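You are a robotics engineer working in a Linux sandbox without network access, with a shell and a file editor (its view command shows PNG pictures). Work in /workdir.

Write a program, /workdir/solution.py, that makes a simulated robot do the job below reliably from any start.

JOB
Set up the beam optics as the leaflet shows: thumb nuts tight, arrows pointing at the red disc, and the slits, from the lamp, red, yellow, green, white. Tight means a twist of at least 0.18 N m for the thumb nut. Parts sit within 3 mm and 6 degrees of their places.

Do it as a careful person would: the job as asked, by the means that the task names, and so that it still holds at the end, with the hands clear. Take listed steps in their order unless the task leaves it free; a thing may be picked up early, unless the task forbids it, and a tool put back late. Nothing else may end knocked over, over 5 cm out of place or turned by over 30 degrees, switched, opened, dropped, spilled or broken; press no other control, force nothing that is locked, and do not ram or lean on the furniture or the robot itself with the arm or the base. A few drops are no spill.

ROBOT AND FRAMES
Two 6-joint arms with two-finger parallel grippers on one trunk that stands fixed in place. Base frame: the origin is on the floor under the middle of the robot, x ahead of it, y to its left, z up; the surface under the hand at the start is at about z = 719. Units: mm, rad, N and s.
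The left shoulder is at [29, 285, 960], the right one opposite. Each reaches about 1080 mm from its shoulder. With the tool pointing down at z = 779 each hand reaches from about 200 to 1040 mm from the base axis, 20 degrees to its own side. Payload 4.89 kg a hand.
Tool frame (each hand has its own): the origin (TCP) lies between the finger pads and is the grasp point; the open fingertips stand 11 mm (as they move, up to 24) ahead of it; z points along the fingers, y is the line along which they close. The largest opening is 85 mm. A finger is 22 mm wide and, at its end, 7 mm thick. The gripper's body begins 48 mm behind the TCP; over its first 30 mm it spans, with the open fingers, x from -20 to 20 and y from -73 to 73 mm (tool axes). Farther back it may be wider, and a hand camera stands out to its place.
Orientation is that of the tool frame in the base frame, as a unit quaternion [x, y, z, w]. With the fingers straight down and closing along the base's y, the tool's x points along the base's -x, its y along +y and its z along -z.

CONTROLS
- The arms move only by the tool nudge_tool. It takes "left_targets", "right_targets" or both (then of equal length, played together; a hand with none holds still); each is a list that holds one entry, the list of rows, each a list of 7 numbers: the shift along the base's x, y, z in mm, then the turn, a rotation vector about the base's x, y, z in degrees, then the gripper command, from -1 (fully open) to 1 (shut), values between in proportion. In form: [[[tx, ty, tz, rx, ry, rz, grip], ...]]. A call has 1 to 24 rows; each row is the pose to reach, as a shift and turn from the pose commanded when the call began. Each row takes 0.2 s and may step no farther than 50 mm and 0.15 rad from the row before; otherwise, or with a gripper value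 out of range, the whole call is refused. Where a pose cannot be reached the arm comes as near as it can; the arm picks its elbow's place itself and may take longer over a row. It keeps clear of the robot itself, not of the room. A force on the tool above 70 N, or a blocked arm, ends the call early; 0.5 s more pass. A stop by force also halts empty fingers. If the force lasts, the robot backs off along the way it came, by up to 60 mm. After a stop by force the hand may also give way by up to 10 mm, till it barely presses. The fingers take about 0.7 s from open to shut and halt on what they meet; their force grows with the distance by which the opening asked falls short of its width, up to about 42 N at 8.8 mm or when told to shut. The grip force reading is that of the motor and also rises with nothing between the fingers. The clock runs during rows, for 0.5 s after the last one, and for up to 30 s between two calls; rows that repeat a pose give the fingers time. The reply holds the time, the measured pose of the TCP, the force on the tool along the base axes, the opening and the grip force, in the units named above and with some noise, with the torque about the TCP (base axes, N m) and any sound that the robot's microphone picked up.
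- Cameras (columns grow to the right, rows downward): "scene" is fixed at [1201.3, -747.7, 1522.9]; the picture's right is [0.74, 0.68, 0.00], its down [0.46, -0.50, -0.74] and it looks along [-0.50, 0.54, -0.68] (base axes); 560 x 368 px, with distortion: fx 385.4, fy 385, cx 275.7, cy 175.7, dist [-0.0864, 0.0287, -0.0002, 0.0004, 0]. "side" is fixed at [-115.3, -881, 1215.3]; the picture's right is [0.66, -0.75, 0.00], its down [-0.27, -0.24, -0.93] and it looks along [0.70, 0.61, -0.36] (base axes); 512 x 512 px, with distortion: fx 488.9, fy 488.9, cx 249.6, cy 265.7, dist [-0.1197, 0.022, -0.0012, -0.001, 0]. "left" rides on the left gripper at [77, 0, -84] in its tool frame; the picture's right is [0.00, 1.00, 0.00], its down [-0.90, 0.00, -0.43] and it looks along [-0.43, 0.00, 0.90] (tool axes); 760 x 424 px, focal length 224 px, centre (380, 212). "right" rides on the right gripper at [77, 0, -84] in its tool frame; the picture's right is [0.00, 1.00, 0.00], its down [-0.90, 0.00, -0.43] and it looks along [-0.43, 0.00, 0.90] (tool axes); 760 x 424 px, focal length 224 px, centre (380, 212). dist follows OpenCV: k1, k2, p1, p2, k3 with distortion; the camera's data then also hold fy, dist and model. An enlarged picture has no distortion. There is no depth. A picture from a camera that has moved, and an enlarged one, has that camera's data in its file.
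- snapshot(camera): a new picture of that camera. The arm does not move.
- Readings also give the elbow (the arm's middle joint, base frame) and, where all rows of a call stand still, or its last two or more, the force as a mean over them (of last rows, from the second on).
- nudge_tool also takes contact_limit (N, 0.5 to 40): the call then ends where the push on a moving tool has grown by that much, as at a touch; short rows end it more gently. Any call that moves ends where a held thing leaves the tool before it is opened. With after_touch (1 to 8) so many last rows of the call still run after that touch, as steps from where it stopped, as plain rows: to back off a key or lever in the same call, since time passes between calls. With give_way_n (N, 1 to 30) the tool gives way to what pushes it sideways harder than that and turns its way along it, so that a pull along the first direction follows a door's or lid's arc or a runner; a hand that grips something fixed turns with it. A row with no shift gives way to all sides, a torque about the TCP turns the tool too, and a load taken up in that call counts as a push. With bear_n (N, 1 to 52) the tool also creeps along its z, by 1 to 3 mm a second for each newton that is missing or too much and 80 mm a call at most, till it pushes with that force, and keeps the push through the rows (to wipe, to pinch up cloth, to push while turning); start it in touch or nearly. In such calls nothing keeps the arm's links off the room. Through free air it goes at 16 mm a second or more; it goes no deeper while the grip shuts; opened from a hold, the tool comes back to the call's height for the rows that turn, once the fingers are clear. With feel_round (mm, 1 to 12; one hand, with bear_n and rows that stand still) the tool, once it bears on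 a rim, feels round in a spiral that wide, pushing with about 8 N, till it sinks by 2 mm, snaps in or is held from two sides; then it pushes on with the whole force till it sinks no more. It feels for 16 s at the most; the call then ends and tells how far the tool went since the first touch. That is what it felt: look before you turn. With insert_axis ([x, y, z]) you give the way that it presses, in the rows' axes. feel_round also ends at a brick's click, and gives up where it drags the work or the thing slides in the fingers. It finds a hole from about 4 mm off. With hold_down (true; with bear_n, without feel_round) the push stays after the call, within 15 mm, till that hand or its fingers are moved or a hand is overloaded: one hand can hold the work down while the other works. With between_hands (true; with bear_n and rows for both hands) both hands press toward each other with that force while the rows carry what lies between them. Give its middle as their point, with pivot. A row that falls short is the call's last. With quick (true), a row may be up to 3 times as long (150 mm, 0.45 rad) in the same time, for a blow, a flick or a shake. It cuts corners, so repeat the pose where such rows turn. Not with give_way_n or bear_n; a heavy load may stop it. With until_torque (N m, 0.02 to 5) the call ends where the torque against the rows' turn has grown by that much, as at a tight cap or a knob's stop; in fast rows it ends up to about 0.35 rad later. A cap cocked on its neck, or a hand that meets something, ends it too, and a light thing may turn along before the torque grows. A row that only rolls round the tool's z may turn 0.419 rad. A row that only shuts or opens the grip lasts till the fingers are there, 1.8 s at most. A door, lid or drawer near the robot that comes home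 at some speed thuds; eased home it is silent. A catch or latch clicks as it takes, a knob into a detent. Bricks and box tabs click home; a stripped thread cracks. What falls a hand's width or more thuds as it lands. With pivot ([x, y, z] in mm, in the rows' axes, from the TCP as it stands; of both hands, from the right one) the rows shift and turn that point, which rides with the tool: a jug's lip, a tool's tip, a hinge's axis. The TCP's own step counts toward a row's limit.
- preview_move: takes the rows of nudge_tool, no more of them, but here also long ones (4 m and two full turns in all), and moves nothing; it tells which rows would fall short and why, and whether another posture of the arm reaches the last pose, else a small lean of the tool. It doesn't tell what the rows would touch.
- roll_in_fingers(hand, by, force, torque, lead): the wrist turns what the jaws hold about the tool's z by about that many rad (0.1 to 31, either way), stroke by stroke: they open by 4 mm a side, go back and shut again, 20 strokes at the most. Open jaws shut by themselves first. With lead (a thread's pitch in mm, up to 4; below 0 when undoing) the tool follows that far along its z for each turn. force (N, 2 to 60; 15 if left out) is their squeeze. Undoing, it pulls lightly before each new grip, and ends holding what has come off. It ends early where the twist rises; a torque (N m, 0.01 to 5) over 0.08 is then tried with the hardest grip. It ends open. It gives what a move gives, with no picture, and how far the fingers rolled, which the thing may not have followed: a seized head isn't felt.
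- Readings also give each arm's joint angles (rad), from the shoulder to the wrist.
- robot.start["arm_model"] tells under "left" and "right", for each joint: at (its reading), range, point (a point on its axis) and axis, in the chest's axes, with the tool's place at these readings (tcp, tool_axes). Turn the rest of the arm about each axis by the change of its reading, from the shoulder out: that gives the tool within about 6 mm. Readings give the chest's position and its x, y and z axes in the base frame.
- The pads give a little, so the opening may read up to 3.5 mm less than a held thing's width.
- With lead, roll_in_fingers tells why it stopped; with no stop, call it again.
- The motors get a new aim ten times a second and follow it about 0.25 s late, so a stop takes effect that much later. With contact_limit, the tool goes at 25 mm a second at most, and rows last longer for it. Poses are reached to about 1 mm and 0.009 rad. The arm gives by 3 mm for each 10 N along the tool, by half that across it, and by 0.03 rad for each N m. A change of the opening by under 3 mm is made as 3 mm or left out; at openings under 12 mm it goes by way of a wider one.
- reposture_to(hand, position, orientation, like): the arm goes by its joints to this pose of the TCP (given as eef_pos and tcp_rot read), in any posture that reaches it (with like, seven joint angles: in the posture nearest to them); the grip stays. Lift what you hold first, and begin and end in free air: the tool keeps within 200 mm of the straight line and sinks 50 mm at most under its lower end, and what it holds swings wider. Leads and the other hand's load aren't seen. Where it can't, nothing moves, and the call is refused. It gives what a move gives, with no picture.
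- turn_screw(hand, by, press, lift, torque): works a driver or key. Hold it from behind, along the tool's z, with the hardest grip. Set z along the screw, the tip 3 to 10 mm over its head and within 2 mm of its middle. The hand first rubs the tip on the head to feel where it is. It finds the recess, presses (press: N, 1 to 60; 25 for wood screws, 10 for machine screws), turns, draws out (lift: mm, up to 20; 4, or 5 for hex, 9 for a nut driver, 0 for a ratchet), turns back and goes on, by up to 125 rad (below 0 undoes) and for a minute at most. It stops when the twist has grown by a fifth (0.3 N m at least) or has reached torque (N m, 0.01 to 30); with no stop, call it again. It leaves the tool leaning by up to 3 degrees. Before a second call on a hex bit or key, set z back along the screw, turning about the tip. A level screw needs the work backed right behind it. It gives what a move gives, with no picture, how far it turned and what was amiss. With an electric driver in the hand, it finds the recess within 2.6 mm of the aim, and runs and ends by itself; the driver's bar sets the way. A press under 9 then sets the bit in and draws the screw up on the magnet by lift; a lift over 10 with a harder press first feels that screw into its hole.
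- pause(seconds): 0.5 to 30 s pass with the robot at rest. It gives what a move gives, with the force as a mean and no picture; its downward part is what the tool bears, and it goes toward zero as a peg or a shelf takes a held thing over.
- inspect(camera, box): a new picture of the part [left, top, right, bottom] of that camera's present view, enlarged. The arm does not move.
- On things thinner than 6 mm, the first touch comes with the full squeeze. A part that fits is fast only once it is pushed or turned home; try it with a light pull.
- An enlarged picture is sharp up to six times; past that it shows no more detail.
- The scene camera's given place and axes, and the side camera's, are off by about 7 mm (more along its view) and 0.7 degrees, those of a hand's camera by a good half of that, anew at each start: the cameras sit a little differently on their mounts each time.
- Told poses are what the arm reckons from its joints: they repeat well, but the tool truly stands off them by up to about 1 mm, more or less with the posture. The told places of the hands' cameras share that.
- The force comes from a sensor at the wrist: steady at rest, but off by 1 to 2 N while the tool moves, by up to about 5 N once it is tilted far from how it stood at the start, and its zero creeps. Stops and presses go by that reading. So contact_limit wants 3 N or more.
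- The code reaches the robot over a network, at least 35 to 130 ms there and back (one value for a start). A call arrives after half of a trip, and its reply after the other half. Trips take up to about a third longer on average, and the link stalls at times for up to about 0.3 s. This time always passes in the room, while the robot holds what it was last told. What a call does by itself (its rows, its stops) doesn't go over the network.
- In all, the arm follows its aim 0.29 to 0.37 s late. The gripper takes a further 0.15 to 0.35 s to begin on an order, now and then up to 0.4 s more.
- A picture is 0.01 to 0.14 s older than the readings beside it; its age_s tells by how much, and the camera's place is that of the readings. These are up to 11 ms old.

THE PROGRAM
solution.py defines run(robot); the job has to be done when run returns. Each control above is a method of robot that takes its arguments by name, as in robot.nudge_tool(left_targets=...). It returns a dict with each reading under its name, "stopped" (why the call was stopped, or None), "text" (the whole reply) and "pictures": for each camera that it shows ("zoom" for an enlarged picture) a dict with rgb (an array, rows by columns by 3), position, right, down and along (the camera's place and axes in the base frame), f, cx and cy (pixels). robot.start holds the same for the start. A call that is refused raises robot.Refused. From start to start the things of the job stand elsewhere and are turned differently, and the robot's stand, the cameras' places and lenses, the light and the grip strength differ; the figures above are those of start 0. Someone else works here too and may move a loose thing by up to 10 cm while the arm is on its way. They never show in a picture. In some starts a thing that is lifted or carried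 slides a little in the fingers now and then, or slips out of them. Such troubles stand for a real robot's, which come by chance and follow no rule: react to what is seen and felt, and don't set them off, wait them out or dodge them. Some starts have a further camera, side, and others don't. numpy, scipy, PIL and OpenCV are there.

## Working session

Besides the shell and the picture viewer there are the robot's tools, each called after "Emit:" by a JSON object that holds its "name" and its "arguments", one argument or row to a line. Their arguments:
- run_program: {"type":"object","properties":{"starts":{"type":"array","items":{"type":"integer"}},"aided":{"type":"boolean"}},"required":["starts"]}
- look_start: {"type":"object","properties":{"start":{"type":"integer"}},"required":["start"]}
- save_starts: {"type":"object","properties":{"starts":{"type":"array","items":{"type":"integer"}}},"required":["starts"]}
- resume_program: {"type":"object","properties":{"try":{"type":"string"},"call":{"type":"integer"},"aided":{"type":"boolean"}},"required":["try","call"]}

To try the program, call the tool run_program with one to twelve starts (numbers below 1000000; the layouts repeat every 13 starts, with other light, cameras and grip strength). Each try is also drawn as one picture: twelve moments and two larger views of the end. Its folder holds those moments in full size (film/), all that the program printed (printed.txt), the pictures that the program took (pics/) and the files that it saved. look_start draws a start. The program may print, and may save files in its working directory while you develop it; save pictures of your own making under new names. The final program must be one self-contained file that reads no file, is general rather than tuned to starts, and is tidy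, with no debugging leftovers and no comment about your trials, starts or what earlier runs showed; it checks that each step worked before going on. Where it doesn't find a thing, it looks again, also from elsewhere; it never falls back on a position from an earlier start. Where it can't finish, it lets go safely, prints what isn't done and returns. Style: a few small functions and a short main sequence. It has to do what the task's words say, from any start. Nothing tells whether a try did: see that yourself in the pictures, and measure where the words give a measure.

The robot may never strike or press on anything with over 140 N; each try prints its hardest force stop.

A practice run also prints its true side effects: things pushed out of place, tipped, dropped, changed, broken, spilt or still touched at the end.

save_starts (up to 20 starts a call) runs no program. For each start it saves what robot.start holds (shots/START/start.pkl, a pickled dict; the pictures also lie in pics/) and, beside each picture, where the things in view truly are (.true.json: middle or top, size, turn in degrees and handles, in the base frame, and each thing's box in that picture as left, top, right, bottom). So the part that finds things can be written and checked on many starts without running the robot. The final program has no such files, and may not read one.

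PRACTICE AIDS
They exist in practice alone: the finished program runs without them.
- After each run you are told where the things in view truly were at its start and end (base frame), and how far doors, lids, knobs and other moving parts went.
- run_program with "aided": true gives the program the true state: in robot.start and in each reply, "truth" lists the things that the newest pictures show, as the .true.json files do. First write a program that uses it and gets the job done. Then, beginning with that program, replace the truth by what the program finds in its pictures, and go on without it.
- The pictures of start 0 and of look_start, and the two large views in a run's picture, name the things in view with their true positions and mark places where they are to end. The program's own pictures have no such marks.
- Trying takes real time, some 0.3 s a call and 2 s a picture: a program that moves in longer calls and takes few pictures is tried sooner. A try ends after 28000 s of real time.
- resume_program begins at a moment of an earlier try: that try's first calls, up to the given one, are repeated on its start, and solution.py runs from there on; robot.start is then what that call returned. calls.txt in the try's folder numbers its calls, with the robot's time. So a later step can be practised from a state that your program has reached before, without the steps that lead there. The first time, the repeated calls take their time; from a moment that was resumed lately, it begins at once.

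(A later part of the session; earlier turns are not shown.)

```bash
cd /workdir && cat dev/p3_arm.py dev/p4_bench.py dev/p5_find.py
```

```text
# ---------------------------------------------------------------- arms

class Link:
    """The robot and its newest readings."""

    def __init__(self, robot):
        self.robot, self.state = robot, dict(robot.start)

    def __call__(self, control, **arguments):
        try:
            reply = getattr(self.robot, control)(**arguments)
        except self.robot.Refused as refusal:
            raise Trouble(f"{control} was refused: {refusal}") from None
        self.state.update(reply)
        CALLS.append((control, reply.get("clock"), reply.get("stopped"), [reply.get(h + "_contact_force") for h in ("left", "right")], reply.get("text", "").split("chest axes")[-1].partition("\n")[2]))  # DEBUG
        return reply


class Arm:
    def __init__(self, link, name):
        self.link, self.name = link, name
        model = link.state["arm_model"][name]
        point, across = np.array(model["point"]), np.array(model["axis"][1])
        self.base = point[0] + link.state["chest position"]
        self.offset = (point[6] - point[0]) @ across
        self.upper, self.fore = (norm(np.cross(point[b] - point[a], across)) for a, b in ((1, 3), (3, 4)))
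        self.wrist = abs((point[6] - point[5]) @ model["axis"][5])
        self.hand = abs((model["tcp"] - point[5]) @ model["axis"][6])
        self.camera = inv(self.pose()) @ camera_pose(link.state["pictures"][name])
        self.mount, self.white = np.eye(4), white_point(link.state["pictures"][name])
        self.asked, self.load = 85.0, None

    def read(self, reading):
        return self.link.state[f"{self.name}_{reading}"]

    def pose(self):
        return shift(self.read("eef_pos")) @ spin(Rotation.from_quat(self.read("tcp_rot")).as_rotvec(degrees=True))

    def bringing(self, T):
        """The tool pose that has the load in a pose."""
        return T @ inv(self.load.pose) @ self.pose()

    def wrist_of(self, T):
        """For tool poses: the wrist's place, the arm's forward direction, and the tool's x at zero roll."""
        z = T[..., :3, 2]
        centre = T[..., :3, 3] - self.hand * z - self.base
        radius = np.maximum(norm(centre[..., :2], axis=-1), 150)
        heading = np.arctan2(centre[..., 1], centre[..., 0]) - np.arcsin(self.offset / radius)
        forward = np.stack([np.cos(heading), np.sin(heading), 0 * heading], -1)
        back = unit(np.cross(np.cross(Z, forward), z))
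        return centre + self.wrist * back, forward, back

    def roll(self, T):
        back = self.wrist_of(T)[2]
        return np.degrees(np.arctan2(-(T[..., :3, 1] * back).sum(-1), (T[..., :3, 0] * back).sum(-1)))

    def slack(self, T):
        """How far tool poses are from the arm being stretched out, and from its being folded up."""
        wrist, forward, _ = self.wrist_of(T)
        return self.upper + self.fore - 6 - norm(np.cross(wrist, np.cross(Z, forward)), axis=-1), \
            (wrist * forward).sum(-1) - 215

    def reaches(self, T):
        across = np.minimum(*((T[..., 1, 3] - k * T[..., 1, 2]) * np.sign(self.base[1]) for k in (0, self.hand)))
        return (np.minimum(*self.slack(T)) > 0) & (abs(self.roll(T)) < 166) & (across > -0.5 * T[..., 0, 3])

    def drawn_in(self, T):
        """A pose, shifted as far as it takes to be well within reach."""
        for _ in range(4):
            stretched, folded = np.minimum(np.subtract(self.slack(T), 15), 0)
            T = shift((stretched - folded) * self.wrist_of(T)[1]) @ T
        return T

    def limbs(self, T):
        """Points along the middle of the wrist and the forearm."""
        wrist, forward, back = self.wrist_of(T)
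        across = np.cross(Z, forward)
        end = wrist - self.offset * across
        span = np.minimum(norm(end, axis=-1, keepdims=True), self.upper + self.fore - 1)
        along = (span ** 2 + self.upper ** 2 - self.fore ** 2) / (2 * span)
        elbow = along * unit(end) + np.sqrt(np.maximum(self.upper ** 2 - along ** 2, 0)) * np.cross(unit(end), across)
        points = [wrist - 50 * back, wrist, (wrist + end) / 2] + [end + k * (elbow - end) for k in (0, 0.15, 0.3, 0.5)]
        return self.base + np.stack(points, -2)

    def route(self, start, goal, corners):
        """Dense poses through some corners; the tool turns between the first and the last of them."""
        stops = np.array([start[:3, 3], *corners, goal[:3, 3]])
        legs = norm(np.diff(stops[1:-1], axis=0), axis=1) + 1
        share = np.concatenate([[0, 0], np.cumsum(legs) / legs.sum(), [1]])
        at, index = np.linspace(0, len(stops) - 1, 120 * (len(stops) - 1) + 1), np.arange(len(stops))
        k = np.interp(at, index, share)[:, None]
        T = np.tile(np.eye(4), (len(at), 1, 1))
        T[:, :3, 3] = np.column_stack([np.interp(at, index, column) for column in stops.T])
        T[:, :3, 2] = unit((1 - k) * start[:3, 2] + k * goal[:3, 2])
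        stretched, folded = (np.minimum(s - min(s[0], s[-1], 0), 0) for s in self.slack(T))
        T[:, :3, 3] += (1.1 * stretched - folded)[:, None] * self.wrist_of(T)[1]
        roll, back = np.radians((1 - k) * self.roll(start) + k * self.roll(goal)), self.wrist_of(T)[2]
        T[:, :3, 0] = np.cos(roll) * back + np.sin(roll) * np.cross(T[:, :3, 2], back)
        T[:, :3, 1] = np.cross(T[:, :3, 2], T[:, :3, 0])
        return T

    def play(self, rows, **options):
        """Moves through poses, one per row. Returns why it was stopped, or None."""
        for done in range(0, len(rows), 24):
            now = self.pose()
            targets = [[*(T[:3, 3] - now[:3, 3]), *turn_between(now, T), 1 - self.asked / 42.5]
                       for T in rows[done:done + 24]]
            reply = self.link("nudge_tool", **{f"{self.name}_targets": [np.round(targets, 3).tolist()]}, **options)
            if self.load:
                self.load.pose = self.pose() @ inv(now) @ self.load.pose
                if self.read("opening") < self.asked + 4:
                    self.load = None
                    print("  lost", reply["stopped"], self.read("opening"), self.asked)  # DEBUG
                    raise Trouble("it slipped out of the fingers")
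            if reply["stopped"]:
                return reply["stopped"]
        return None

    def follow(self, route, step=42.0):
        """Plays a dense route in rows of even effort."""
        turns = Rotation.from_matrix(route[1:, :3, :3] @ route[:-1, :3, :3].transpose(0, 2, 1)).magnitude()
        effort = np.cumsum(np.maximum(norm(np.diff(route[:, :3, 3], axis=0), axis=1) / step, turns / 0.1))
        marks = np.linspace(0, effort[-1], int(effort[-1]) + 2)[1:-1]
        return self.play([*route[1 + np.searchsorted(effort, marks)], route[-1], route[-1]])

    def move(self, goal, step=25.0, turn=7.0, **options):
        """Goes straight to a pose nearby, by so many mm and degrees a row."""
        now = self.pose()
        way, rotvec = goal[:3, 3] - now[:3, 3], turn_between(now, goal)
        count = int(max(norm(way) / step, norm(rotvec) / turn)) + 1
        shares = np.arange(1, count + 1) / count
        return self.play([shift(k * way) @ spin(k * rotvec, now[:3, 3]) @ now for k in shares], **options)

    def grip(self, opening):
        self.asked = float(np.clip(opening, 0, 85))
        self.play([self.pose()] * 3)
        return self.read("opening")

    def picture(self, spot=None, radius=0):
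        """A view from the hand's camera, enlarged to the surroundings of a spot if one is given."""
        if spot is None:
            return View.taken(self.link("snapshot", camera=self.name)["pictures"][self.name], self)
        whole = self.link.robot.start["pictures"][self.name]
        size, local = np.array(whole["rgb"].shape[1::-1]), apply(inv(self.pose() @ self.camera @ self.mount), spot)
        half = size / 2 * np.clip(2 * radius * whole["f"] / local[2] / size[1], 1 / 6, 1)
        middle = np.clip(local[:2] / local[2] * whole["f"] + (whole["cx"], whole["cy"]), half, size - half)
        box = np.round([*(middle - half), *(middle + half)]).astype(int).tolist()
        return View.taken(self.link("inspect", camera=self.name, box=box)["pictures"]["zoom"], self)

    def aimed(self, eye, target, roll=0.0, above=12.0):
        """The tool pose that has the camera at eye, with the target some degrees above the picture's middle."""
        along = unit(target - eye)
        outward = apply(spin(roll * Z), unit((target - self.base) * (1, 1, 0)))
        right = unit(np.cross(outward, along))
        T = shift(eye)
        T[:3, :3] = np.column_stack([right, np.cross(along, right), along])
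        return T @ spin(-above * X) @ inv(self.camera)


# ---------------------------------------------------------------- keeping clear

CELL, MAP_CORNER, MAP_SIZE = 2.0, np.array([100.0, -1100.0]), (700, 1100)


def cells(points):
    index = np.clip(np.rint((points[..., :2] - MAP_CORNER) / CELL).astype(int), 0, np.subtract(MAP_SIZE, 1))
    return index[..., 0], index[..., 1]


def carried(poses, points):
    """Where points of the tool frame are in each of some tool poses."""
    return points @ poses[:, :3, :3].transpose(0, 2, 1) + poses[:, None, :3, 3]


@lru_cache(None)
def hand_points(opening):
    """Lattices of points in the fingers, and in the rest of the hand."""
    shares = np.linspace((1, 0), (0, 1), 4)
    points = np.kron(np.kron(shares, shares), shares) @ [solid.corners for solid in hand_shape(opening).solids]
    return np.vstack(points[:4]), np.vstack(points[4:])


class Terrain:
    """A map of heights: the ground, and the tops of some shapes on it."""

    def __init__(self, ground, shape):
        self.heights, self.grown = ground.copy(), {}
        for solid in shape.solids:
            rows, columns = (np.arange(index.min(), index.max() + 1) for index in cells(solid.corners))
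            grid = MAP_CORNER + CELL * np.dstack(np.meshgrid(rows, columns, indexing="ij"))
            upward = solid.planes[:, 2] + 1e-7
            z = -(grid @ solid.planes[:, :2].T + solid.planes[:, 3]) / upward
            top, under = z[..., upward > 0].min(-1), z[..., upward < 0].max(-1)
            patch = np.ix_(rows, columns)
            self.heights[patch] = np.maximum(self.heights[patch], top * (top > under))

    def over(self, points, margin):
        """How high the lowest of some points is above whatever lies within a margin of it."""
        if margin not in self.grown:
            form = cv2.MORPH_ELLIPSE if margin < 10 else cv2.MORPH_RECT
            self.grown[margin] = cv2.dilate(self.heights, cv2.getStructuringElement(form, (margin + 1,) * 2))
        return (points[..., 2] - self.grown[margin][cells(points)]).min(-1)

    def clears(self, arm, poses, opening, margin):
        """Which of some tool poses keep the fingers a margin from everything, and the arm well away."""
        fingers, body = (carried(poses, points) for points in hand_points(round(opening)))
        limbs = arm.limbs(poses)
        return ((self.over(fingers, margin) > 1) & (self.over(body, margin + 6) > 5)
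                & (self.over(limbs, 60) > 50) & (self.over(limbs, 20) > 105))


class Bench:
    """The arms, and what is known of the table and the things on it."""

    def __init__(self, robot):
        self.link = Link(robot)
        self.arms = [Arm(self.link, name) for name in ("left", "right")]
        self.level, self.scale, self.rail, self.things, self.fitted = TABLE_LEVEL, 1.0, None, [], []
        self.relief, self.setbacks = np.zeros(MAP_SIZE, np.float32), 0

    def known(self, *left_out):
        return [thing for thing in self.things if thing.pose is not None and thing not in left_out]

    def others(self, *left_out):
        return together(self.known(*left_out))

    def terrain(self, *left_out):
        return Terrain(self.relief + np.float32(self.level), self.others(*left_out))

    def note(self, points):
        """Remembers points on something that stands on the table."""
        points = points[points[:, 2] > self.level + 6]
        np.maximum.at(self.relief, cells(points), points[:, 2] - self.level)

    def park(self, arm):
        rest = shift(420, 1.45 * arm.base[1], TABLE_LEVEL + 340) @ spin(180 * Y)
        if norm((arm.pose() - rest)[:3, 3]) > 20:
            self.travel(arm, rest)

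    def go(self, arm, goal):
        self.park(next(other for other in self.arms if other is not arm))
        self.travel(arm, goal)

    def travel(self, arm, goal):
        """Goes up, across and down, drawing back toward the robot where the leaflet is in the way."""
        start, terrain, routes = arm.pose(), self.terrain(arm.load), []
        lowest = max(start[2, 3], goal[2, 3], self.level + 140)
        for rise, back in itertools.product((0, 50, 110), (0, 100, 200, 320)):
            a, b = (np.array([*T[:2, 3], lowest + rise]) for T in (start, goal))
            front = max(a[0], b[0]) - back
            route = arm.route(start, goal, [a, *(np.minimum(c, (front, np.inf, np.inf)) for c in (a, b)), b])
            tight = sum((~terrain.clears(arm, route[::4], max(arm.asked, arm.read("opening")), margin)).sum() * weight
                        for margin, weight in ((2, 100), (20, 2)))
            if arm.load:
                edges = apply(inv(start), arm.load.at().edges[::4, :3])
                tight += 20 * (terrain.over(carried(route[::4], edges), 20) < 15).sum()
            routes.append((tight + (rise + back) / 50, route))
        stopped = arm.follow(min(routes, key=first)[1])
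        if stopped or norm((arm.pose() - goal)[:3, 3]) > 6:
            raise Trouble(f"the {arm.name} hand did not get there ({stopped})")

    def viewpoints(self, arm, spot, distance, count):
        """A cost, and tool poses that show a spot from as straight above as can be and from some sides."""
        options, terrain = [], self.terrain()
        for tilt, azimuth in [(0, 0), *itertools.product((15, 28, 40, 52), range(0, 360, 30))]:
            sight = apply(spin((azimuth + 130 * self.setbacks) * Z) @ spin(tilt * Y), Z)
            if terrain.over(spot + np.outer(np.arange(130, distance, 10), sight), 20) > 0:
                options += [(abs(roll) / 8 + more / 10 + 2 * max(tilt - 35, 0), sight,
                             arm.aimed(spot + (distance + more) * sight, spot, roll))
                            for roll in (0, 70, -70) for more in (0, 110)]
        poses = np.reshape([T for _, _, T in options], (-1, 4, 4))
        free = arm.reaches(poses) & terrain.clears(arm, poses, 85, 20) & (poses[:, 2, 3] > self.level + 115)
        options, chosen = list(itertools.compress(options, free)), []
        for _ in range(count * bool(options)):
            chosen.append(min(((cost - spread(sight, [s for _, s, _ in chosen]), sight, T)
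                               for cost, sight, T in options), key=first))
        return sum(map(first, chosen)) if chosen else np.inf, [T for _, _, T in chosen]

    def look(self, spot, radius, count=1, distance=260):
        """Views of a spot's surroundings, by the arm that gets the best ones."""
        plans = []
        for arm in self.arms:
            cost, poses = self.viewpoints(arm, spot, distance, count)
            plans.append((cost + norm(spot - arm.base) / 25 + norm(spot - arm.pose()[:3, 3]) / 50, arm, poses))
        _, arm, poses = min(plans, key=first)
        views = []
        for T in poses[::-1]:
            self.go(arm, T)
            views.insert(0, arm.picture(spot, radius))
        return views


def spread(sight, others):
    """What a line of sight adds to those before it; the first had best be upright."""
    if len(others) < 2:
        return min(angle(sight, others[0]), 45) if others else -2 * angle(sight, Z)
    off_plane = abs(90 - angle(sight, np.cross(*others[:2])))
    return min(angle(sight, other) for other in others) + 0.3 * off_plane + 0.3 * angle(sight, others[-1])


# ---------------------------------------------------------------- finding the rail and the leaflet

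def twist(x):
    return shift(x[:3]) @ spin(x[3:])


def find_rail(bench):
    """Places the rail roughly, from a wide picture by each hand."""
    for lean, sideways in ((15, 0.55), (25, 0.8), (5, 0.4)):
        views, found, plane = [], [], shift(800, 0, bench.level + RAIL_HEIGHT)
        for arm in bench.arms:
            bench.travel(arm, shift(600, sideways * arm.base[1], bench.level + 360) @ spin((180 - lean) * Y))
            views.append(arm.picture())
        for scale in (0.9, 0.95, 1.0, 1.05, 1.1):
            rail = Thing("rail", rail_shape().moved(scale=scale), "dark", 2)
            score, rail.pose = Search(rail, views, plane, 330, 5).ranked(
                plane @ spin(yaw * Z) for yaw in range(-130, -49, 2))[0]
            found.append((score, scale, rail))
        score, bench.scale, rail = max(found, key=first)
        if score > 0.7:
            return rail
    raise Trouble("the rail was not found")


def sight_rail(bench, rail, arm):
    """From several sides: the camera's told pose, points on the rail, and the planes they were seen in."""
    side = -np.sign(arm.base[1])
    for x, eye, roll in ((150, (0, -200, 230), 0), (150, (140, -110, 260), 70), (150, (0, -60, 300), 0),
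                         (150, (-140, -110, 260), -70), (60, (0, -150, 330), 0)):
        spot = apply(rail.pose, side * x * X)
        bench.go(arm, arm.drawn_in(arm.aimed(apply(rail.pose, side * x * X + eye), spot, roll)))
        view = arm.picture(spot, 130)
        guesses = (rail.pose @ shift(0, 0, z) @ spin(yaw * Z) for z in range(-24, 25, 12) for yaw in (-1.5, 0, 1.5))
        T = Search(rail, [view], rail.pose, 25, 2).ranked(guesses)[0][1]
        T = fit(rail.shape, T, [view], (4, 3, 2, 1.5, 1, 0.7))
        points, normals = view.matches(rail.at(T), 0.7, Shape())
        normals *= abs(((points - view.eye) * normals).sum(1, keepdims=True)) < 0.5
        yield view.pose, apply(inv(T), points) / bench.scale, normals @ view.pose[:3, :3]


def calibrate(bench, rail):
    """Solves for both cameras' mounts, the rail's pose and the size of the kit."""
    sights = [list(sight_rail(bench, rail, arm)) for arm in bench.arms]

    def unpack(x):
        return (twist(x[:6]), twist(x[6:12])), rail.pose @ shift(x[12:15]) @ spin(x[15] * Z), x[16]

    def misfit(x):
        mounts, T, scale = unpack(x)
        gaps = [(apply(inv(told @ mount) @ T, scale * points) * normals).sum(1)
                for mount, seen in zip(mounts, sights) for told, points, normals in seen]
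        return np.concatenate(gaps + [x[:12] * np.tile((0.3, 0.3, 0.15, 3, 3, 3), 2)])
    solved = least_squares(misfit, [0] * 16 + [bench.scale], loss="soft_l1", f_scale=0.5).x
    (bench.arms[0].mount, bench.arms[1].mount), rail.pose, bench.scale = unpack(solved)
    bench.level = rail.pose[2, 3] - RAIL_HEIGHT * bench.scale
    return Thing("rail", rail_shape().moved(scale=bench.scale), "dark", 2, rail.pose)


def find_rail_again(bench):
    """Catches up with a rail that has been moved, and with all that is fitted on it."""
    group, plane = [bench.rail] + bench.fitted, bench.rail.pose
    whole, views = Thing("rail", together(group), "dark"), bench.look(plane[:3, 3], 300, distance=400)
    T = Search(whole, views, plane, 130, 3).ranked(spin(yaw * Z) for yaw in range(-30, 31))[0][1]
    T = fit(whole.shape, T, views, stiffness=UPRIGHT)
    for thing in group:
        thing.pose = T @ thing.pose


def track(bench, host, views):
    """Corrects the pose of a host, and of all that is fitted on it, by some close views."""
    group = [host] + [part for part in bench.fitted if host in (part.host, bench.rail)]
    shape, cover = together(group), bench.others(*group)
    T = fit(shape, np.eye(4), views, cover=cover, stiffness=UPRIGHT)
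    found, count = support(shape.moved(T), views, cover)
    HOST[:] = [int(found), count, (apply(T, host.middle()) - host.middle()).round(1).tolist(), round(float(turn_between(np.eye(4), T)[2]), 1)]  # DEBUG
    if found < 0.35 * count:
        find_rail_again(bench)
        raise Trouble(f"the {host.name} was not where it had been")
    for thing in group:
        thing.pose = T @ thing.pose


def find_leaflet(bench):
    """One view shows where the leaflet is but for its size; that follows from its standing on the table."""
    leaflet, found = Thing("leaflet", leaflet_shape(), "white"), []
    guess = bench.rail.pose @ shift(0, 70, -RAIL_HEIGHT)
    face = guess @ spin(LEAFLET_SLOPE * X) @ shift(0, 150, 0)
    arm = min(bench.arms, key=lambda a: norm(a.base - face[:3, 3]))
    for x in (0, -90, 90):
        bench.go(arm, arm.drawn_in(arm.aimed(apply(guess, (x, -260, 380)), face[:3, 3], above=24)))
        view = arm.picture()
        guesses = (guess @ shift(0, y, 0) @ spin(yaw * Z) for y in range(-80, 101, 10) for yaw in range(-12, 13, 3))
        found.append((*Search(leaflet, [view], face, 180, 3).ranked(guesses)[0], view))
        if found[-1][0] > 0.9:
            break
    _, T, view = max(found, key=first)
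    T = fit(leaflet.shape, T, [view], (5, 3, 3, 2), stiffness=LEVEL)
    size = (view.eye[2] - bench.level - 4) / (view.eye[2] - T[2, 3])
    return Thing("leaflet", leaflet.shape.moved(scale=size), "printed", 1, placed(T, view.eye + size * (T[:3, 3] - view.eye)))


# ---------------------------------------------------------------- finding the parts

def sweep(bench, things, middle, rows, columns):
    """Looks for some things in tiles of the table round a middle. Gives the likely poses of each."""
    tiles, found, middle = [], {}, middle[:2] + 45 * np.sin(bench.setbacks * np.array([1, 2]))
    for j in range(columns):
        for i in range(rows)[::1 - 2 * (j % 2)]:
            spot = np.append(middle + TILE * np.array([i - (rows - 1) / 2, j - (columns - 1) / 2]), bench.level)
            tiles += [(spot, view) for view in bench.look(spot, 0.92 * TILE, distance=400)]
    record("sweep", bench, things[-1], [v for _, v in tiles], None, [s for s, _ in tiles])  # DEBUG
    for thing in things:
        thing.pose = None
    for thing in sorted(things, key=lambda t: (t.colour == "white", -t.radius)):
        found[thing] = seek(thing, tiles, bench.known())
        thing.pose = next(iter(found[thing]), None)
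    return found


def survey(bench):
    loose = [thing for thing in bench.things[2:] if thing not in bench.fitted]
    return sweep(bench, loose, bench.rail.pose[:3, 3] - (85, 30, 0), 4, 7)


def examine(bench, part):
    """Looks closely at where a part should be, and notes what stands round it. Gives the views if they show it."""
    for _ in range(2):
        middle = part.middle()
        spot, views = np.append(middle[:2], bench.level), bench.look(middle, part.radius + 45, 3)
        record("examine", bench, part, views)  # DEBUG
        guesses = [T for T in (part.pose, part.goal()) if norm((part.middle(T) - middle)[:2]) < 30]
        match = recognise(part, spot, 40, views, bench.known(part), guesses)
        print(f"  examine {match.likeness:.2f}", describe(part, match.pose))  # DEBUG
        keep(part, match, views)  # DEBUG
        if match.likeness < 0.4:
            return None
        part.pose = match.pose
        if norm(part.middle() - middle) < 18:
            break
    bench.relief[:] = 0
    bench.note(ridges(views, spot, part.radius + 50, bench.others()))
    return views if match.likeness > 0.62 else None


def whereabouts(bench, part):
    """Where a part may be: where it was last, round there, in its seat, or anywhere on the table."""
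    if part.pose is not None:
        last = part.middle()
        yield part.pose
        yield from sweep(bench, [part], last, 2, 2)[part]
    yield part.goal()
    yield from survey(bench)[part]


def locate(bench, part):
    """Finds a part, and gives close views of it."""
    for part.pose in whereabouts(bench, part):
        views = examine(bench, part)
        if views:
            return views
    part.pose = None
    raise Trouble("it was not found")


def free_spot(bench):
    """The middle of a wide bare patch of the table, between the arms."""
    middle = np.array([580, 0, bench.level])
    flat = bench.look(middle, 300, distance=400)[0].flattened(shift(middle), 320, 2)
    ground = flat.at_height(np.indices(flat.image.shape[:2]).T, bench.level)
    bare = flat.mask("white") & (norm(flat.strokes, axis=2) < 0.3)
    room = 2 * ndimage.distance_transform_edt(bare & (bench.terrain().heights[cells(ground)] < bench.level + 2))
    spot = ground.reshape(-1, 3)[(np.minimum(room, 120) - (norm(ground - middle, axis=2) / 35) ** 2).argmax()]
    dump(flat, [circle(60, 0).moved(shift(spot))], "free", bare)  # DEBUG
    return spot
```

```bash
cd /workdir && cat dev/p6_plan.py dev/p7_skills.py dev/p8_main.py
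```

```text
# ---------------------------------------------------------------- parts and grasps

GAP, TOWARD_CAMERA = 5, np.array([0.6, 0, -0.8])


@dataclass(eq=False)
class Part(Thing):
    """A thing with a seat on a host; it goes down into that by some depth, the last of which may be a thread."""
    host: Thing = None
    seat: np.ndarray = None
    depth: float = 0.0
    thread: float = 0.0

    @property
    def entry(self):
        """The height over its seat below which the seat holds it upright."""
        return max(self.thread + 4.2, self.depth - 7)

    @cached_property
    def balance(self):
        solids = self.shape.solids
        return np.average([s.corners.mean(0) for s in solids], 0, [ConvexHull(s.corners).volume for s in solids])

    @cached_property
    def grasps(self):
        """Tool poses in the part's frame, the widths that they grip, and how poorly they hold and show it."""
        frames = [spin(yaw * Z) for yaw in range(0, 360, 15 if self.turns == ROUND else 90)]
        frames += [spin(90 * X), spin(-90 * X)]
        offsets = [0, 6, -6] if self.turns == ROUND else [0, 4, -4, 8, -8, 13, -13, 20, -20, 30, -30]
        tips = np.array(list(itertools.product(offsets, [0], np.arange(6, 38, 1.5))))
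        pad, found = np.array(list(itertools.product(range(-10, 11, 2), [0], range(-35, 0, 2)))), []
        for frame, pitch in itertools.product(frames, range(0, 360, 15)):
            T = shift(self.balance) @ frame @ spin(pitch * Y)
            seen = Shape(self.shape.solids).moved(inv(T))
            low, high = seen.corners().min(0), seen.corners().max(0)
            width, ends = high[1] - low[1], tips + (0, (low[1] + high[1]) / 2, low[2])
            if width > 74:
                continue
            touching = [seen.distance(ends[:, None] + pad + side * (width / 2 - 1) * Y) < 0 for side in (-1, 1)]
            areas = 4 * np.min(np.sum(touching, axis=2), axis=0)
            end_on = 2 * max(0, 30 - angle(T[:3, :3] @ TOWARD_CAMERA, Z))
            found += [(T @ shift(end - fingertip(width) * Z), width, 3000 / area + abs(end[0]) / 3 + end_on)
                      for end, area in zip(ends, areas) if area >= 36]
        return [np.array(column) for column in zip(*found)]

    def goal(self, turn=0):
        return self.host.pose @ self.seat @ spin(turn * Z)

    def distrust(self, grasp):
        """Makes a grasp, and those like it, less likely to be picked again."""
        grasps, _, weakness = self.grasps
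        off = inv(grasp) @ grasps
        weakness += 25 * ((norm(off[:, :3, 3], axis=1) < 10) & (off[:, 2, 2] > 0.98) & (abs(off[:, 1, 1]) > 0.9))


def kit(rail, scale):
    """The parts in the leaflet's order."""
    def part(name, shape, colour, turns, host, x, z, depth, yaw=0, thread=0):
        seat = shift(x * scale, 0, z * scale) @ spin(yaw * Z)
        return Part(name, shape.moved(scale=scale), colour, turns, None, host, seat, depth * scale, thread * scale)
    blue = part("blue housing", housing_shape(), "blue", 1, rail, -STUD_X - HOLE_X, 0, STUD_TOP)
    orange = part("orange housing", housing_shape(), "orange", 1, rail, STUD_X + HOLE_X, 0, STUD_TOP, 180)
    nuts = [part(f"thumb nut of the {housing.name}", nut_shape(), "yellow", ROUND, rail, x, TAB, STUD_TOP - TAB, 0, 8)
            for housing, x in ((blue, -STUD_X), (orange, STUD_X))]
    collimators = [part(f"collimator of the {housing.name}", collimator_shape(), "yellow", 2, housing, POCKET_X, 19.5, 28)
                   for housing in (blue, orange)]
    cards = [part(f"{colour} slit card", card_shape(slit), colour, 2, housing, SLOT_X[slot], 19.5, 28)
             for colour, slit, housing, slot in (("red", 1.9, blue, 0), ("yellow", 0.9, blue, 1),
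                                                 ("white", 3.8, orange, 0), ("green", 0.4, orange, 1))]
    lamp = part("lamp", lamp_shape(), "yellow", 1, rail, -SOCKET_X, 2, 11)
    sensor = part("sensor", lamp_shape(), "teal", 1, rail, SOCKET_X, 2, 11, 180)
    table = part("sample table", table_shape(), "white", ROUND, rail, 0, 1, 11)
    disc = part("red disc", disc_shape(), "red", ROUND, table, 0, 20.5, 4.5)
    return [blue, orange, *nuts, *collimators, *cards, lamp, sensor, table, disc]


Move = namedtuple("Move", "cost arm grasp width goal final")


def grasp_costs(arm, part, T, terrain, wanted=True):
    """What speaks against each grasp of a part in a pose."""
    grasps, widths, weakness = part.grasps
    tools, costs = T @ grasps, np.full(len(grasps), np.inf)
    lean, ground = np.degrees(np.arccos(np.clip(-tools[:, 2, 2], -1, 1))), part.at(T).corners()[:, 2].min()
    for width in np.unique(widths.round()):
        some = np.flatnonzero((widths.round() == width) & (lean < 62) & wanted)
        lowest = (tools[some, 2, :3] @ hand_shape(width).corners().T).min(1) + tools[some, 2, 3]
        some = some[(lowest > ground + 1.2) & arm.reaches(tools[some]) & arm.reaches(shift(0, 0, 50) @ tools[some])]
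        costs[some] = (weakness[some] + (lean[some] / 10) ** 2 + lean[some] / 5 + abs(arm.roll(tools[some])) / 30
                       + 150 / (np.minimum(*arm.slack(tools[some])) + 10))
        for margin, cost in ((8, 5), (4, 15), (2, 60), (0, np.inf)):
            shut, opened = (terrain.clears(arm, tools[some], width + gaps, margin) for gaps in (-5, 2 * GAP))
            some = some[~(shut & opened)]
            costs[some] += cost
    return costs


def steadiness(part, T):
    """The least slope of the table at which a part in a pose would tip over."""
    corners = part.at(T).corners() - apply(T, part.balance)
    foot = corners[corners[:, 2] < corners[:, 2].min() + 0.7]
    return (foot @ polygon(1, 0, sides=12).T).max(0).min() / -foot[0, 2]


def first_move(bench, part, stops):
    """The first move of the cheapest way to a part's seat, putting it down in up to two of some poses.
    Where there is no room for the fingers lower down, it may be let go half way in."""
    terrain, (grasps, widths, _) = bench.terrain(part), part.grasps
    ends = list(itertools.product({2, max(2, part.entry - 8)}, range(0, 360, max(30, 360 // part.turns))))
    seats = [shift(0, 0, height) @ part.goal(turn) for height, turn in ends]
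    taking, *placing = ([grasp_costs(arm, part, T, terrain) for arm in bench.arms] for T in [part.pose] + seats + stops)
    stopping = np.array([np.inf] * len(seats) + [50 + 10 / steadiness(part, T) for T in stops])[:, None, None]
    onward = np.array([5 * (height - 2) for height, _ in ends] + [np.inf] * len(stops))[:, None, None]
    for _ in range(2):
        onward = np.minimum(onward, stopping + (placing + (placing + onward).min(0)).min((1, 2), keepdims=True))
    costs = placing + onward + taking
    goal, arm, grasp = np.unravel_index(costs.argmin(), costs.shape)
    return Move(costs.min(), bench.arms[arm], grasps[grasp], widths[grasp], (seats + stops)[goal], goal < len(seats))


def plan(bench, part):
    """The next move for a part: to its seat if that is easy, or else maybe to a free spot first."""
    if part.turns == ROUND:
        part.pose = min((part.pose @ spin(turn * Z) for turn in range(0, 360, 5)), key=lambda T: T[2, 0])
    move = first_move(bench, part, [])
    if move.cost > 200:
        print(f"  direct {move.cost:.0f}")  # DEBUG
        stops = [T for T in resting(part, free_spot(bench), 30) if steadiness(part, T) > 0.15]
        move = first_move(bench, part, stops)
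        if np.isinf(move.cost):
            bench.relief[:] = 0  # a rim may have been a shadow; the fingers will feel it if it wasn't
            move = first_move(bench, part, stops)
    if np.isinf(move.cost):
        raise Trouble("no way to grip it was found")
    return move


def best_stroke(bench, nut):
    """The arm and the grasp that turn a nut best, and by how many degrees at a time."""
    terrain, (grasps, widths, _), strokes = bench.terrain(nut), nut.grasps, []
    for arm in bench.arms:
        worst = np.zeros(len(grasps))
        for turn in range(0, 181, 15):
            worst = np.maximum(worst, grasp_costs(arm, nut, nut.goal(-turn), terrain, np.isfinite(worst)))
            strokes.append((worst.min() + 9000 / turn if turn else np.inf, arm, worst.argmin(), turn))
    cost, arm, grasp, turn = min(strokes, key=first)
    if np.isinf(cost):
        raise Trouble("no way to turn it was found")
    return arm, grasps[grasp], widths[grasp], turn


# ---------------------------------------------------------------- handling

TIGHT = 0.22


def seated(bench, part, views, height):
    """Whether some views show a part in its seat, or no more than some height over it."""
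    if norm(part.middle() - part.middle(part.goal())) > 20:
        return False
    track(bench, part.host, views)
    off, axes = part.middle() - part.middle(part.goal()), (inv(part.goal()) @ part.pose)[:3]
    print("  seated?", off.round(1), round(angle(axes[:, 2], Z), 1), HOST)  # DEBUG
    return (norm(off[:2]) < 2.8 and off[2] < 2.6 + height and angle(axes[:, 2], Z) < 5.5
            and (part.turns > 1 or angle(axes[:, 0], X) < 5.5))


def squeeze(arm, width):
    if abs(arm.grip(width - 10) + 1 - width) > 3.5:
        print("  opening", arm.read("opening"), "for", round(width, 1))  # DEBUG
        raise Trouble("the fingers did not close on it")


def take(bench, part, move):
    """Grips a part and lifts it, after a last look from just above."""
    arm, across = move.arm, (part.pose @ move.grasp)[:3, 1]
    above = shift((np.ptp(part.at().corners()[:, 2]) / 2 + 30) * unit(Z - across[2] * across))
    arm.asked = move.width + 2 * GAP
    bench.go(arm, above @ part.pose @ move.grasp)
    seen = polished(part, part.pose, [arm.picture(part.middle(), part.radius + 10)], bench.others(part), ON_TABLE)
    print(f"  take {arm.name} {'' if move.final else 'STAGE '}cost {move.cost:.0f} w {move.width:.0f} lean {angle((part.pose @ move.grasp)[:3, 2], -Z):.0f}/{angle((move.goal @ move.grasp)[:3, 2], -Z):.0f} like {seen.likeness:.2f}", (part.middle(seen.pose) - part.middle()).round(1))  # DEBUG
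    if seen.likeness < 0.4:
        raise Trouble("it was no longer there")
    part.pose, grasp = seen.pose, seen.pose @ move.grasp
    arm.move(above @ grasp)
    if arm.move(grasp, 3, contact_limit=4):
        short = arm.pose()[2, 3] - grasp[2, 3]
        print("  touched", round(short, 1), arm.read("contact_force"))  # DEBUG
        if short > 4:
            raise Trouble("the fingers met something")
        arm.move(shift(0, 0, short + 2) @ grasp)
    squeeze(arm, move.width)
    arm.load = part
    arm.move(shift(0, 0, 25) @ arm.pose(), 7)


def load_view(arm):
    return arm.picture(arm.load.middle() - 15 * Z, arm.load.radius + 25)


def held_match(arm, T, view, cover):
    """A pose of the load fitted to a view, with how many of its edge samples are borne out, and how many could be."""
    axes = np.kron(np.eye(2), arm.pose()[:3, :3])
    T = fit(arm.load.shape, T, [view], (3, 3, 2, 2, 1.5, 1, 0.7), cover, axes @ BETWEEN_PADS @ axes.T)
    return T, *support(arm.load.at(T), [view], cover)


def in_hand(arm, view, cover):
    """The pose of the load, which may have slid or swivelled between the pads."""
    part, tool, matches = arm.load, arm.pose(), []
    pinch = apply(tool, (fingertip(arm.read("opening")) - 6) * Z)
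    for drop, swivel in itertools.product((0, 5, 10, -5), sorted(range(-42, 43, 7), key=abs)):
        T, found, count = held_match(arm, shift(0, 0, -drop) @ spin(swivel * tool[:3, 1], pinch) @ part.pose, view, cover)
        matches.append(Match(found - (0.5 if drop or swivel else 0.4) * count, found / (count + 20), T))
    best = max(matches, key=first)
    print(f"  in hand {best.likeness:.2f}{'' if best is matches[0] else ' SLID'}", (best.pose - part.pose)[:3, 3].round(1), turn_between(part.pose, best.pose).round(1), end=" ")  # DEBUG
    dump(view, [part.at(best.pose), part.host.at()], part.name)  # DEBUG
    if best.likeness < 0.3:
        raise Trouble("it was not seen in the fingers")
    return best.pose


def align(bench, arm, seat):
    """Holds the load just over a seat on its host, going by pictures that show them both."""
    part = arm.load
    for _ in range(3):
        start, view = arm.pose(), load_view(arm)
        record("align", bench, part, [view], arm)  # DEBUG
        part.pose = in_hand(arm, view, Shape(bench.others(part).solids))
        track(bench, part.host, [view])
        print("host", HOST)  # DEBUG
        inside, over = (arm.bringing(shift(0, 0, z) @ part.host.pose @ seat) for z in (part.entry + 1, part.depth + 5))
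        if not bench.terrain(part).clears(arm, inside[None], arm.read("opening"), 0):
            raise Trouble("it has turned too far in the fingers")
        arm.move(over, 6)
        if norm((arm.pose() - start)[:3, 3]) < 1.5:
            break


def unmoved(bench, arm):
    """Whether the load still sits in the fingers as it did, and has not given way to what it met."""
    record("inseat", bench, arm.load, [], arm)  # DEBUG
    T, found, count = held_match(arm, arm.load.pose, load_view(arm), Shape(bench.others(arm.load).solids))
    if found < 0.8 * count or angle(T[:3, 2], Z) > 5: print(f"  inseat {found}/{count} {angle(T[:3, 2], Z):.0f}")  # DEBUG
    return found > 0.7 * count - 2 and angle(T[:3, 2], Z) < 12


def insert(bench, arm, goal):
    """Lowers the load into its seat, and feels round for the way in if it lands on the rim."""
    def height():
        return (part.pose - part.goal())[2, 3]
    part, seat = arm.load, inv(arm.load.host.pose) @ goal
    bench.go(arm, arm.bringing(shift(0, 0, part.depth + 20) @ goal))
    for _ in range(3):
        align(bench, arm, seat)
        arm.move(arm.bringing(shift(0, 0, -6) @ part.host.pose @ seat), 1.8, contact_limit=6)
        print("  down", (part.pose - part.goal())[:3, 3].round(1))  # DEBUG
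        if height() > part.entry - 1:
            arm.play([arm.pose()] * 3, bear_n=9, feel_round=4, insert_axis=[0, 0, -1])
            print("  FEEL", (part.pose - part.goal())[:3, 3].round(1))  # DEBUG
        if height() < part.entry and unmoved(bench, arm):
            return
        arm.move(shift(0, 0, part.depth + 20 - height()) @ arm.pose(), 5)
    raise Trouble("it did not go in")


def set_down(bench, arm, tool):
    bench.go(arm, shift(0, 0, 35) @ tool)
    arm.move(shift(0, 0, -8) @ tool, 2, contact_limit=4)


def let_go(arm, width):
    arm.load = None
    arm.grip(width + 2 * GAP)
    arm.move(shift(0, 0, 40) @ arm.pose(), 8)


def carry(bench, part, move):
    """Makes a planned move. A part that can't be brought to its goal is put back."""
    arm, origin = move.arm, part.pose
    try:
        take(bench, part, move)
        if move.final:
            insert(bench, arm, move.goal)
        else:
            set_down(bench, arm, move.goal @ move.grasp)
    except Trouble:
        part.distrust(move.grasp)
        if arm.load:
            set_down(bench, arm, origin @ move.grasp)
        raise
    finally:
        if not arm.load:
            part.pose = placed(part.pose, [*part.pose[:2, 3], origin[2, 3]])
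        let_go(arm, move.width)


def twist_held(arm, axis, slack):
    """Turns a gripped nut on in small steps. Gives the most torque that it stood with the hand at rest."""
    torques = []
    while len(torques) < 8 and max(torques, default=0) < 1.5 * TIGHT:
        arm.play([spin(-4 * Z, axis) @ arm.pose()] * 2)
        torques.append(arm.read("moment")[2] - slack)
    print("  torques", np.round(torques, 2))  # DEBUG
    return max(torques)


def tighten(bench, nut):
    """Runs a nut down its stud stroke by stroke, until it takes a good deal more than the twist asked for."""
    arm, grasp, width, stroke = best_stroke(bench, nut)
    start, axis = nut.goal() @ grasp, nut.goal()[:3, 3]
    print(f"  stroke {arm.name} {stroke} lean {angle(start[:3, 2], -Z):.0f}")  # DEBUG
    arm.asked = width + 2 * GAP
    bench.go(arm, shift(0, 0, 40) @ start)
    try:
        if arm.move(start, 3, contact_limit=5):
            raise Trouble("the fingers met something")
        for _ in range(3600 // stroke):
            slack = arm.read("moment")[2]
            squeeze(arm, width)
            rows = [shift(0, 0, -turn / 240) @ spin(-turn * Z, axis) @ start for turn in np.arange(7.5, stroke + 1, 7.5)]
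            snug = arm.play(rows, until_torque=0.14)
            STROKES.append(((axis - nut.goal()[:3, 3])[:2].round(1).tolist(), arm.read("contact_force"), arm.read("moment")[2], bool(snug)))  # DEBUG
            if snug and twist_held(arm, axis, slack) > TIGHT:
                print("  tight after", _ * stroke, (axis - nut.goal()[:3, 3]).round(1))  # DEBUG
                nut.pose = nut.goal()
                return
            strained = np.array(arm.read("contact_force"))
            arm.grip(width + 2 * GAP)
            toward_stud = 0.06 * (strained - arm.read("contact_force")) * (1, 1, 0)
            start, axis = shift(toward_stud) @ start, axis + toward_stud
            reached = np.argmin([norm(turn_between(arm.pose(), T)) for T in rows])
            arm.play(rows[reached::-2] + [start] * 2, quick=True)
        raise Trouble("it did not get tight")
    finally:
        let_go(arm, width)


# ---------------------------------------------------------------- the job

def get_bearings(bench):
    """Finds the rail, the leaflet and the loose things. Gives the parts in the leaflet's order."""
    bench.rail = calibrate(bench, find_rail(bench))
    parts, spare = kit(bench.rail, bench.scale), Thing("spare card", card_shape(1).moved(scale=bench.scale), "purple", 2)
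    bench.things = [bench.rail, find_leaflet(bench), spare, *parts]
    survey(bench)
    return parts


def install(bench, part):
    """Moves a part until it is seen in its seat, and tightens it if it is a nut."""
    print(part.name, bench.link.state["clock"], round(time.process_time()))  # DEBUG
    loose, bench.fitted = part.thread, [other for other in bench.fitted if other is not part]
    for _ in range(10):
        try:
            if not seated(bench, part, locate(bench, part), loose):
                loose = part.thread
                carry(bench, part, plan(bench, part))
            elif loose:
                tighten(bench, part)
                loose = 0
            else:
                part.pose = part.goal()
                bench.fitted.append(part)
                return
        except Trouble as trouble:
            print(f"The {part.name}: {trouble}.")
            bench.setbacks += 1
    raise Trouble(f"the {part.name} could not be fitted")


def run(robot):
    bench, parts = Bench(robot), []
    BENCH[:] = [bench]  # DEBUG
    try:
        parts = get_bearings(bench)
        closely_packed = [part for part in parts if part.host in parts[:2]]
        for part in parts + closely_packed:  # these are checked once more, as fitting one may stir the next
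            install(bench, part)
        print("The beam optics are set up.")
    except Trouble as trouble:
        left = ", ".join(part.name for part in parts if part not in bench.fitted)
        print(f"Stopped, as {trouble}. Not done: {left or 'everything'}.")
    for arm in bench.arms:
        bench.park(arm)
```

```bash
cd /workdir && cat dev/debug.py dev/droptest.py dev/rec.py dev/ed.py dev/brief.py; cat dev/t_exam.py
```

```text
import pickle,time,builtins
cv2.setNumThreads(1); np.set_printoptions(precision=2,suppress=True,linewidth=200)
DUMPS=[0]; HOST=[]; STROKES=[]; BENCH=[]
def print(*a,**k):
    with open('log.txt','a') as f: builtins.print(*[str(x).replace('np.int64','') for x in a],**k,file=f)
    if str(a[0]).startswith(('The ','Stopped')): builtins.print(*a,**k)
def overlay(v,shapes):
    im=np.uint8(np.clip(v.image[:,:,::-1],0,255)).copy()
    for sh,col in zip(shapes,[(255,0,255),(0,255,0),(0,255,255)]*9):
        for p in v.trace(sh,Shape())[1]: cv2.circle(im,tuple((p*16).astype(int)),14,col,-1,cv2.LINE_AA,4)
    return im
def dump(v,shapes,name,mask=None):
    im=overlay(v,shapes)
    if mask is not None: im[~mask]//=2
    DUMPS[0]+=1; cv2.imwrite(f'd{DUMPS[0]:03d}_{name.replace(" ","_")[:14]}.jpg',im)
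def keep(part,match,views):
    if not views: return
    im=np.hstack([overlay(v,[] if match.pose is None else [part.at(match.pose)])[:,168:592] for v in views])
    DUMPS[0]+=1; cv2.imwrite(f'd{DUMPS[0]:03d}_ex_{part.name.replace(" ","_")[:14]}.jpg',im)
def describe(part,T):
    return f'd{DUMPS[0]+1}'+('' if T is None else f' {part.middle(T).round()} tilt {angle(T[:3,2],Z):.0f}')
def finish():
    b=BENCH[0]
    pickle.dump(dict(strokes=STROKES,scale=b.scale,level=b.level,rail=b.rail.pose,mounts=[a.mount for a in b.arms],white=[a.white for a in b.arms],poses={t.name:t.pose for t in b.things}),open('state.pkl','wb'))
    pickle.dump((RECORDS,CALLS),open('records.pkl','wb'))
RECORDS=[]; CALLS=[]
def record(kind,bench,part,views,arm=None,spots=None):
    RECORDS.append(dict(kind=kind,spots=spots,d=DUMPS[0]+1,call=len(CALLS),part=part.name,poses={t.name:t.pose for t in bench.things},fitted=[p.name for p in bench.fitted],
      views=[(v.pose,v.f,v.centre,[s.corners for s in v.hand.solids]) for v in views],tool=arm and arm.pose()))
_run=run
def run(robot):
    t0=time.time()
    try: _run(robot)
    finally: finish(); print('  real',round(time.time()-t0),'cpu',round(time.process_time()))

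DROPPED=set(); _insert=insert; _install=install; _seated=seated; RNG=[]
def insert(bench,arm,goal):
    part=arm.load
    if not RNG: RNG.append(np.random.default_rng(int(abs(bench.rail.pose[0,3])*1000)))
    r=RNG[0]
    if part not in DROPPED:
        DROPPED.add(part)
        if r.random()<(0.3 if part.name in ('blue housing','orange housing') or 'card' in part.name or 'colli' in part.name else 0.8):
            off=np.array([r.uniform(-30,8),r.uniform(-35,35),part.depth+r.uniform(35,60)])
            bench.go(arm,arm.drawn_in(arm.bringing(shift(off)@goal))); arm.load=None; arm.grip(arm.asked+22)
            print('  DROP',off.round()); raise Trouble('test drop')
    _insert(bench,arm,goal)
def tighten(bench,nut): pass
def seated(bench,part,views,height): return _seated(bench,part,views,part.thread)
_locate=locate; MISSES=[0]
class Skip(Exception): pass
def locate(bench,part):
    if bench.setbacks-MISSES[0]>=4: raise Skip()
    try: return _locate(bench,part)
    except Trouble:
        MISSES[0]-=1; raise
def install(bench,part):
    MISSES[0]=bench.setbacks
    if part.host is not bench.rail and part.host not in bench.fitted: return
    try: _install(bench,part)
    except (Skip,Trouble): print('The',part.name,'SKIPPED')
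_print=print
def print(*a,**k):
    if 'test drop' not in str(a[0]): _print(*a,**k)
"""offline access to a run's records"""
import glob,json,pickle,sys,time
for _f in sorted(glob.glob('/workdir/dev/p[0-9]_*.py')):
    exec(compile(''.join(l if '# DEBUG' not in l else '\n' for l in open(_f)),_f,'exec'))
np.set_printoptions(precision=2,suppress=True,linewidth=200); cv2.setNumThreads(1)
class FR:
    Refused=KeyError
    start=pickle.load(open(sorted(glob.glob('/workdir/shots/*/start.pkl'))[0],'rb'))
class Run:
    def __init__(s,tag):
        s.dir=glob.glob(f'/workdir/runs/{tag}')[0]; s.st=pickle.load(open(s.dir+'/state.pkl','rb')); s.recs,s.calls=pickle.load(open(s.dir+'/records.pkl','rb'))
        b=s.bench=Bench(FR); b.scale,b.level=s.st['scale'],s.st['level']
        b.rail=Thing('rail',rail_shape().moved(scale=b.scale),'dark',2,s.st['rail']); s.parts={p.name:p for p in kit(b.rail,b.scale)}
        b.things=[b.rail,Thing('leaflet',leaflet_shape().moved(scale=b.scale),'printed'),Thing('spare card',card_shape(1).moved(scale=b.scale),'purple',2),*s.parts.values()]
        for a,m,w in zip(b.arms,s.st['mounts'],s.st['white']): a.mount,a.white=m,w
        s.pics=[(f[:-5],json.load(open(f))) for f in sorted(glob.glob(s.dir+'/pics/*zoom.json'),key=lambda f:int(f.split('/')[-1].split('_')[0]))]
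    def view(s,v,call):
        pose,f,c,hand=v; n=sum(k[0]=='inspect' for k in s.calls[:call])
        _,name,a=min(((abs(camera_pose(j)@a.mount-pose).max(),name,a) for name,j in s.pics[max(0,n-30):n][::-1] for a in s.bench.arms),key=first)
        assert _<.3,_
        return View(cv2.GaussianBlur(np.float32(cv2.imread(name+'.png')[:,:,::-1]/a.white),(0,0),.8),pose,f,c,Shape([Solid(h) for h in hand]))
    def at(s,r):
        if isinstance(r,int): r=[x for x in s.recs if x['d']==r and x['kind']!='sweep'][-1]
        for t in s.bench.things: t.pose=r['poses'][t.name]
        s.bench.fitted=[s.parts[n] for n in r['fitted']]; s.r=r
        return s.bench,s.parts[r['part']],[s.view(v,r['call']) for v in r['views']]
def draw(v,shapes,cover=Shape()):
    im=np.uint8(np.clip(v.image[:,:,::-1],0,255)).copy()
    for sh,col in zip(shapes,[(255,0,255),(0,255,0),(0,255,255)]*9):
        for p in v.trace(sh,cover)[1]: cv2.circle(im,tuple((p*16).astype(int)),14,col,-1,cv2.LINE_AA,4)
    return im
def drawsup(v,shape,cover):
    im=np.uint8(np.clip(v.image[:,:,::-1],0,255)).copy(); P,N=v.matches(shape,.8,cover); ok=N.any(1)&(abs(((P-v.eye)*N).sum(1))<.8)
    for p,o in zip(v.pixels(P),ok): cv2.circle(im,tuple((p*16).astype(int)),18,(0,255,0) if o else (255,0,255),-1,cv2.LINE_AA,4)
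    return im
def mont(ims,cols,out='/tmp/m.png',sc=1):
    h=max(i.shape[0] for i in ims); w=max(i.shape[1] for i in ims); M=np.zeros((-(-len(ims)//cols)*h,cols*w,3),np.uint8)
    for k,i in enumerate(ims): M[k//cols*h:][:i.shape[0],k%cols*w:k%cols*w+i.shape[1]]=i if i.ndim==3 else i[...,None]
    cv2.imwrite(out,cv2.resize(M,None,fx=sc,fy=sc,interpolation=cv2.INTER_AREA))
def relief(b,part,views):
    spot=np.append(part.middle()[:2],b.level); b.relief[:]=0; b.note(ridges(views,spot,part.radius+50,b.others()))
    flat=views[0].flattened(shift(spot+10*Z),90,.5); g=flat.at_height(np.indices(flat.image.shape[:2]).T,b.level+10); h=b.terrain(part).heights[cells(g)]-b.level
    im=draw(flat,[part.at()]); col=cv2.applyColorMap(np.uint8(np.clip(h*8,0,255)),cv2.COLORMAP_JET); im[h>1]=col[h>1]; return im,h
def sub(f,a,b,n=1):
    f='/workdir/dev/'+f; s=open(f).read(); assert s.count(a)>=1,(f,a); assert n!=1 or s.count(a)==1,(f,a,s.count(a)); open(f,'w').write(s.replace(a,b))
def between(f,a,b,new):
    f='/workdir/dev/'+f; s=open(f).read(); i=s.index(a); j=s.index(b,i) if b else len(s); open(f,'w').write(s[:i]+new+s[j:])
"""condensed logs: only unusual lines"""
import sys,re,glob
def nums(s): return [float(x) for x in re.findall(r'-?\d+\.?\d*',s)]
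for d in sorted(x for a in sys.argv[1:] for x in glob.glob(f'/workdir/runs/{a}*')):
    print('==',d.split('/')[-1]); out=[]
    for l in open(d+'/log.txt'):
        l=re.sub(r' +',' ',l.rstrip()).replace('[ ','[').replace(' ]',']')
        if not l.startswith(' '):
            if l.startswith(('The','Stop')): out.append('!!'+l.split(':')[-1 if l.startswith('The') else 0][:24])
            else: out.append('\n'+re.sub('thumb | of the| housing(?<=of the blue housing)| slit| card','',l).rsplit(' ',1)[0].split('.')[0]+':')
            continue
        l=l.strip(); n=nums(l)
        if l.startswith('examine') and n[0]>=.68 and not (out and out[-1].startswith(('DROP','sweep','!!'))): continue
        l=l.replace('examine','ex').replace('. ',' ').replace('.]',']')
        if l.startswith('take'):
            if n[4]>.65 and max(map(abs,n[5:]))<2: l=f"{l.split()[1][0].upper()}{'s' if 'STAGE' in l else ''}{n[0]:.0f}({n[2]:.0f}/{n[3]:.0f})"
        if l.startswith('in hand') and 'SLID' not in l and 'host' in l and n[0]>.5 and max(map(abs,n[1:7]))<2.2 and n[7]>.6*n[8] and max(map(abs,n[9:]))<2.2: continue
        if l.startswith('in hand') and 'host' in l:
            if 'SLID' not in l and n[0]>.45 and max(map(abs,n[1:7]))<4 and n[7]>.5*n[8] and max(map(abs,n[9:]))<3: continue
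            l=f"H{n[0]}{'S' if 'SLID' in l else ''}(z{n[3]:.0f},{(n[4]**2+n[5]**2)**.5:.0f}deg)"+('' if n[7]>.5*n[8] and max(map(abs,n[9:]))<3 else l[l.index('host'):])
        if l.startswith('FEEL'): l=f'F{n[2]:.0f}'
        if l.startswith('DROP'): l='DROP'
        if l.startswith(('direct','stroke','tight after')): continue
        if l.startswith('lost'): l=l[:22]
        if l.startswith('down'): l=f'v{n[2]:.0f}'
        if l.startswith('seated') and max(map(abs,n[:2]))<1.6 and (abs(n[2])<1.8 or 6<n[2]<9) and n[3]<3.5 and n[4]>.6*n[5] and max(map(abs,n[6:]))<2.2: l='ok'
        if l.startswith('torques'): l=f'T{max(n)}'
        out.append(l)
    print(' | '.join(out).replace(' | \n','\n').replace(': |',':'))
"""re-run recognise on the examine records of some runs; compare with the log"""
exec(open('/workdir/dev/rec.py').read())
import re
for tag in sys.argv[1:]:
    R=Run(tag); L={}
    for l in open(R.dir+'/log.txt'):
        if l.startswith('  examine'):
            n=[float(x) for x in re.findall(r'-?\d+\.?\d*',l)]; L[int(n[1])]=n
    for r in R.recs:
        if r['kind']!='examine' or not r['views'] or r['d'] not in L: continue
        b,p,views=R.at(r); m=p.middle(); spot=np.append(m[:2],b.level); t=time.time(); n=L[r['d']]
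        M=recognise(p,spot,40,views,b.known(p),[T for T in (p.pose,p.goal()) if norm((p.middle(T)-m)[:2])<30])
        same=M.pose is not None and len(n)>4 and norm(p.middle(M.pose)-n[2:5])<3 and abs(angle(M.pose[:3,2],Z)-n[5])<6
        print(tag[-2:],r['d'],p.name[:8].replace(' ','_'),n[0],round(M.likeness,2),'same' if same else 'DIFF',round(time.time()-t),'' if M.pose is None else p.middle(M.pose).round(),'' if M.pose is None else round(angle(M.pose[:3,2],Z)),flush=True)
```

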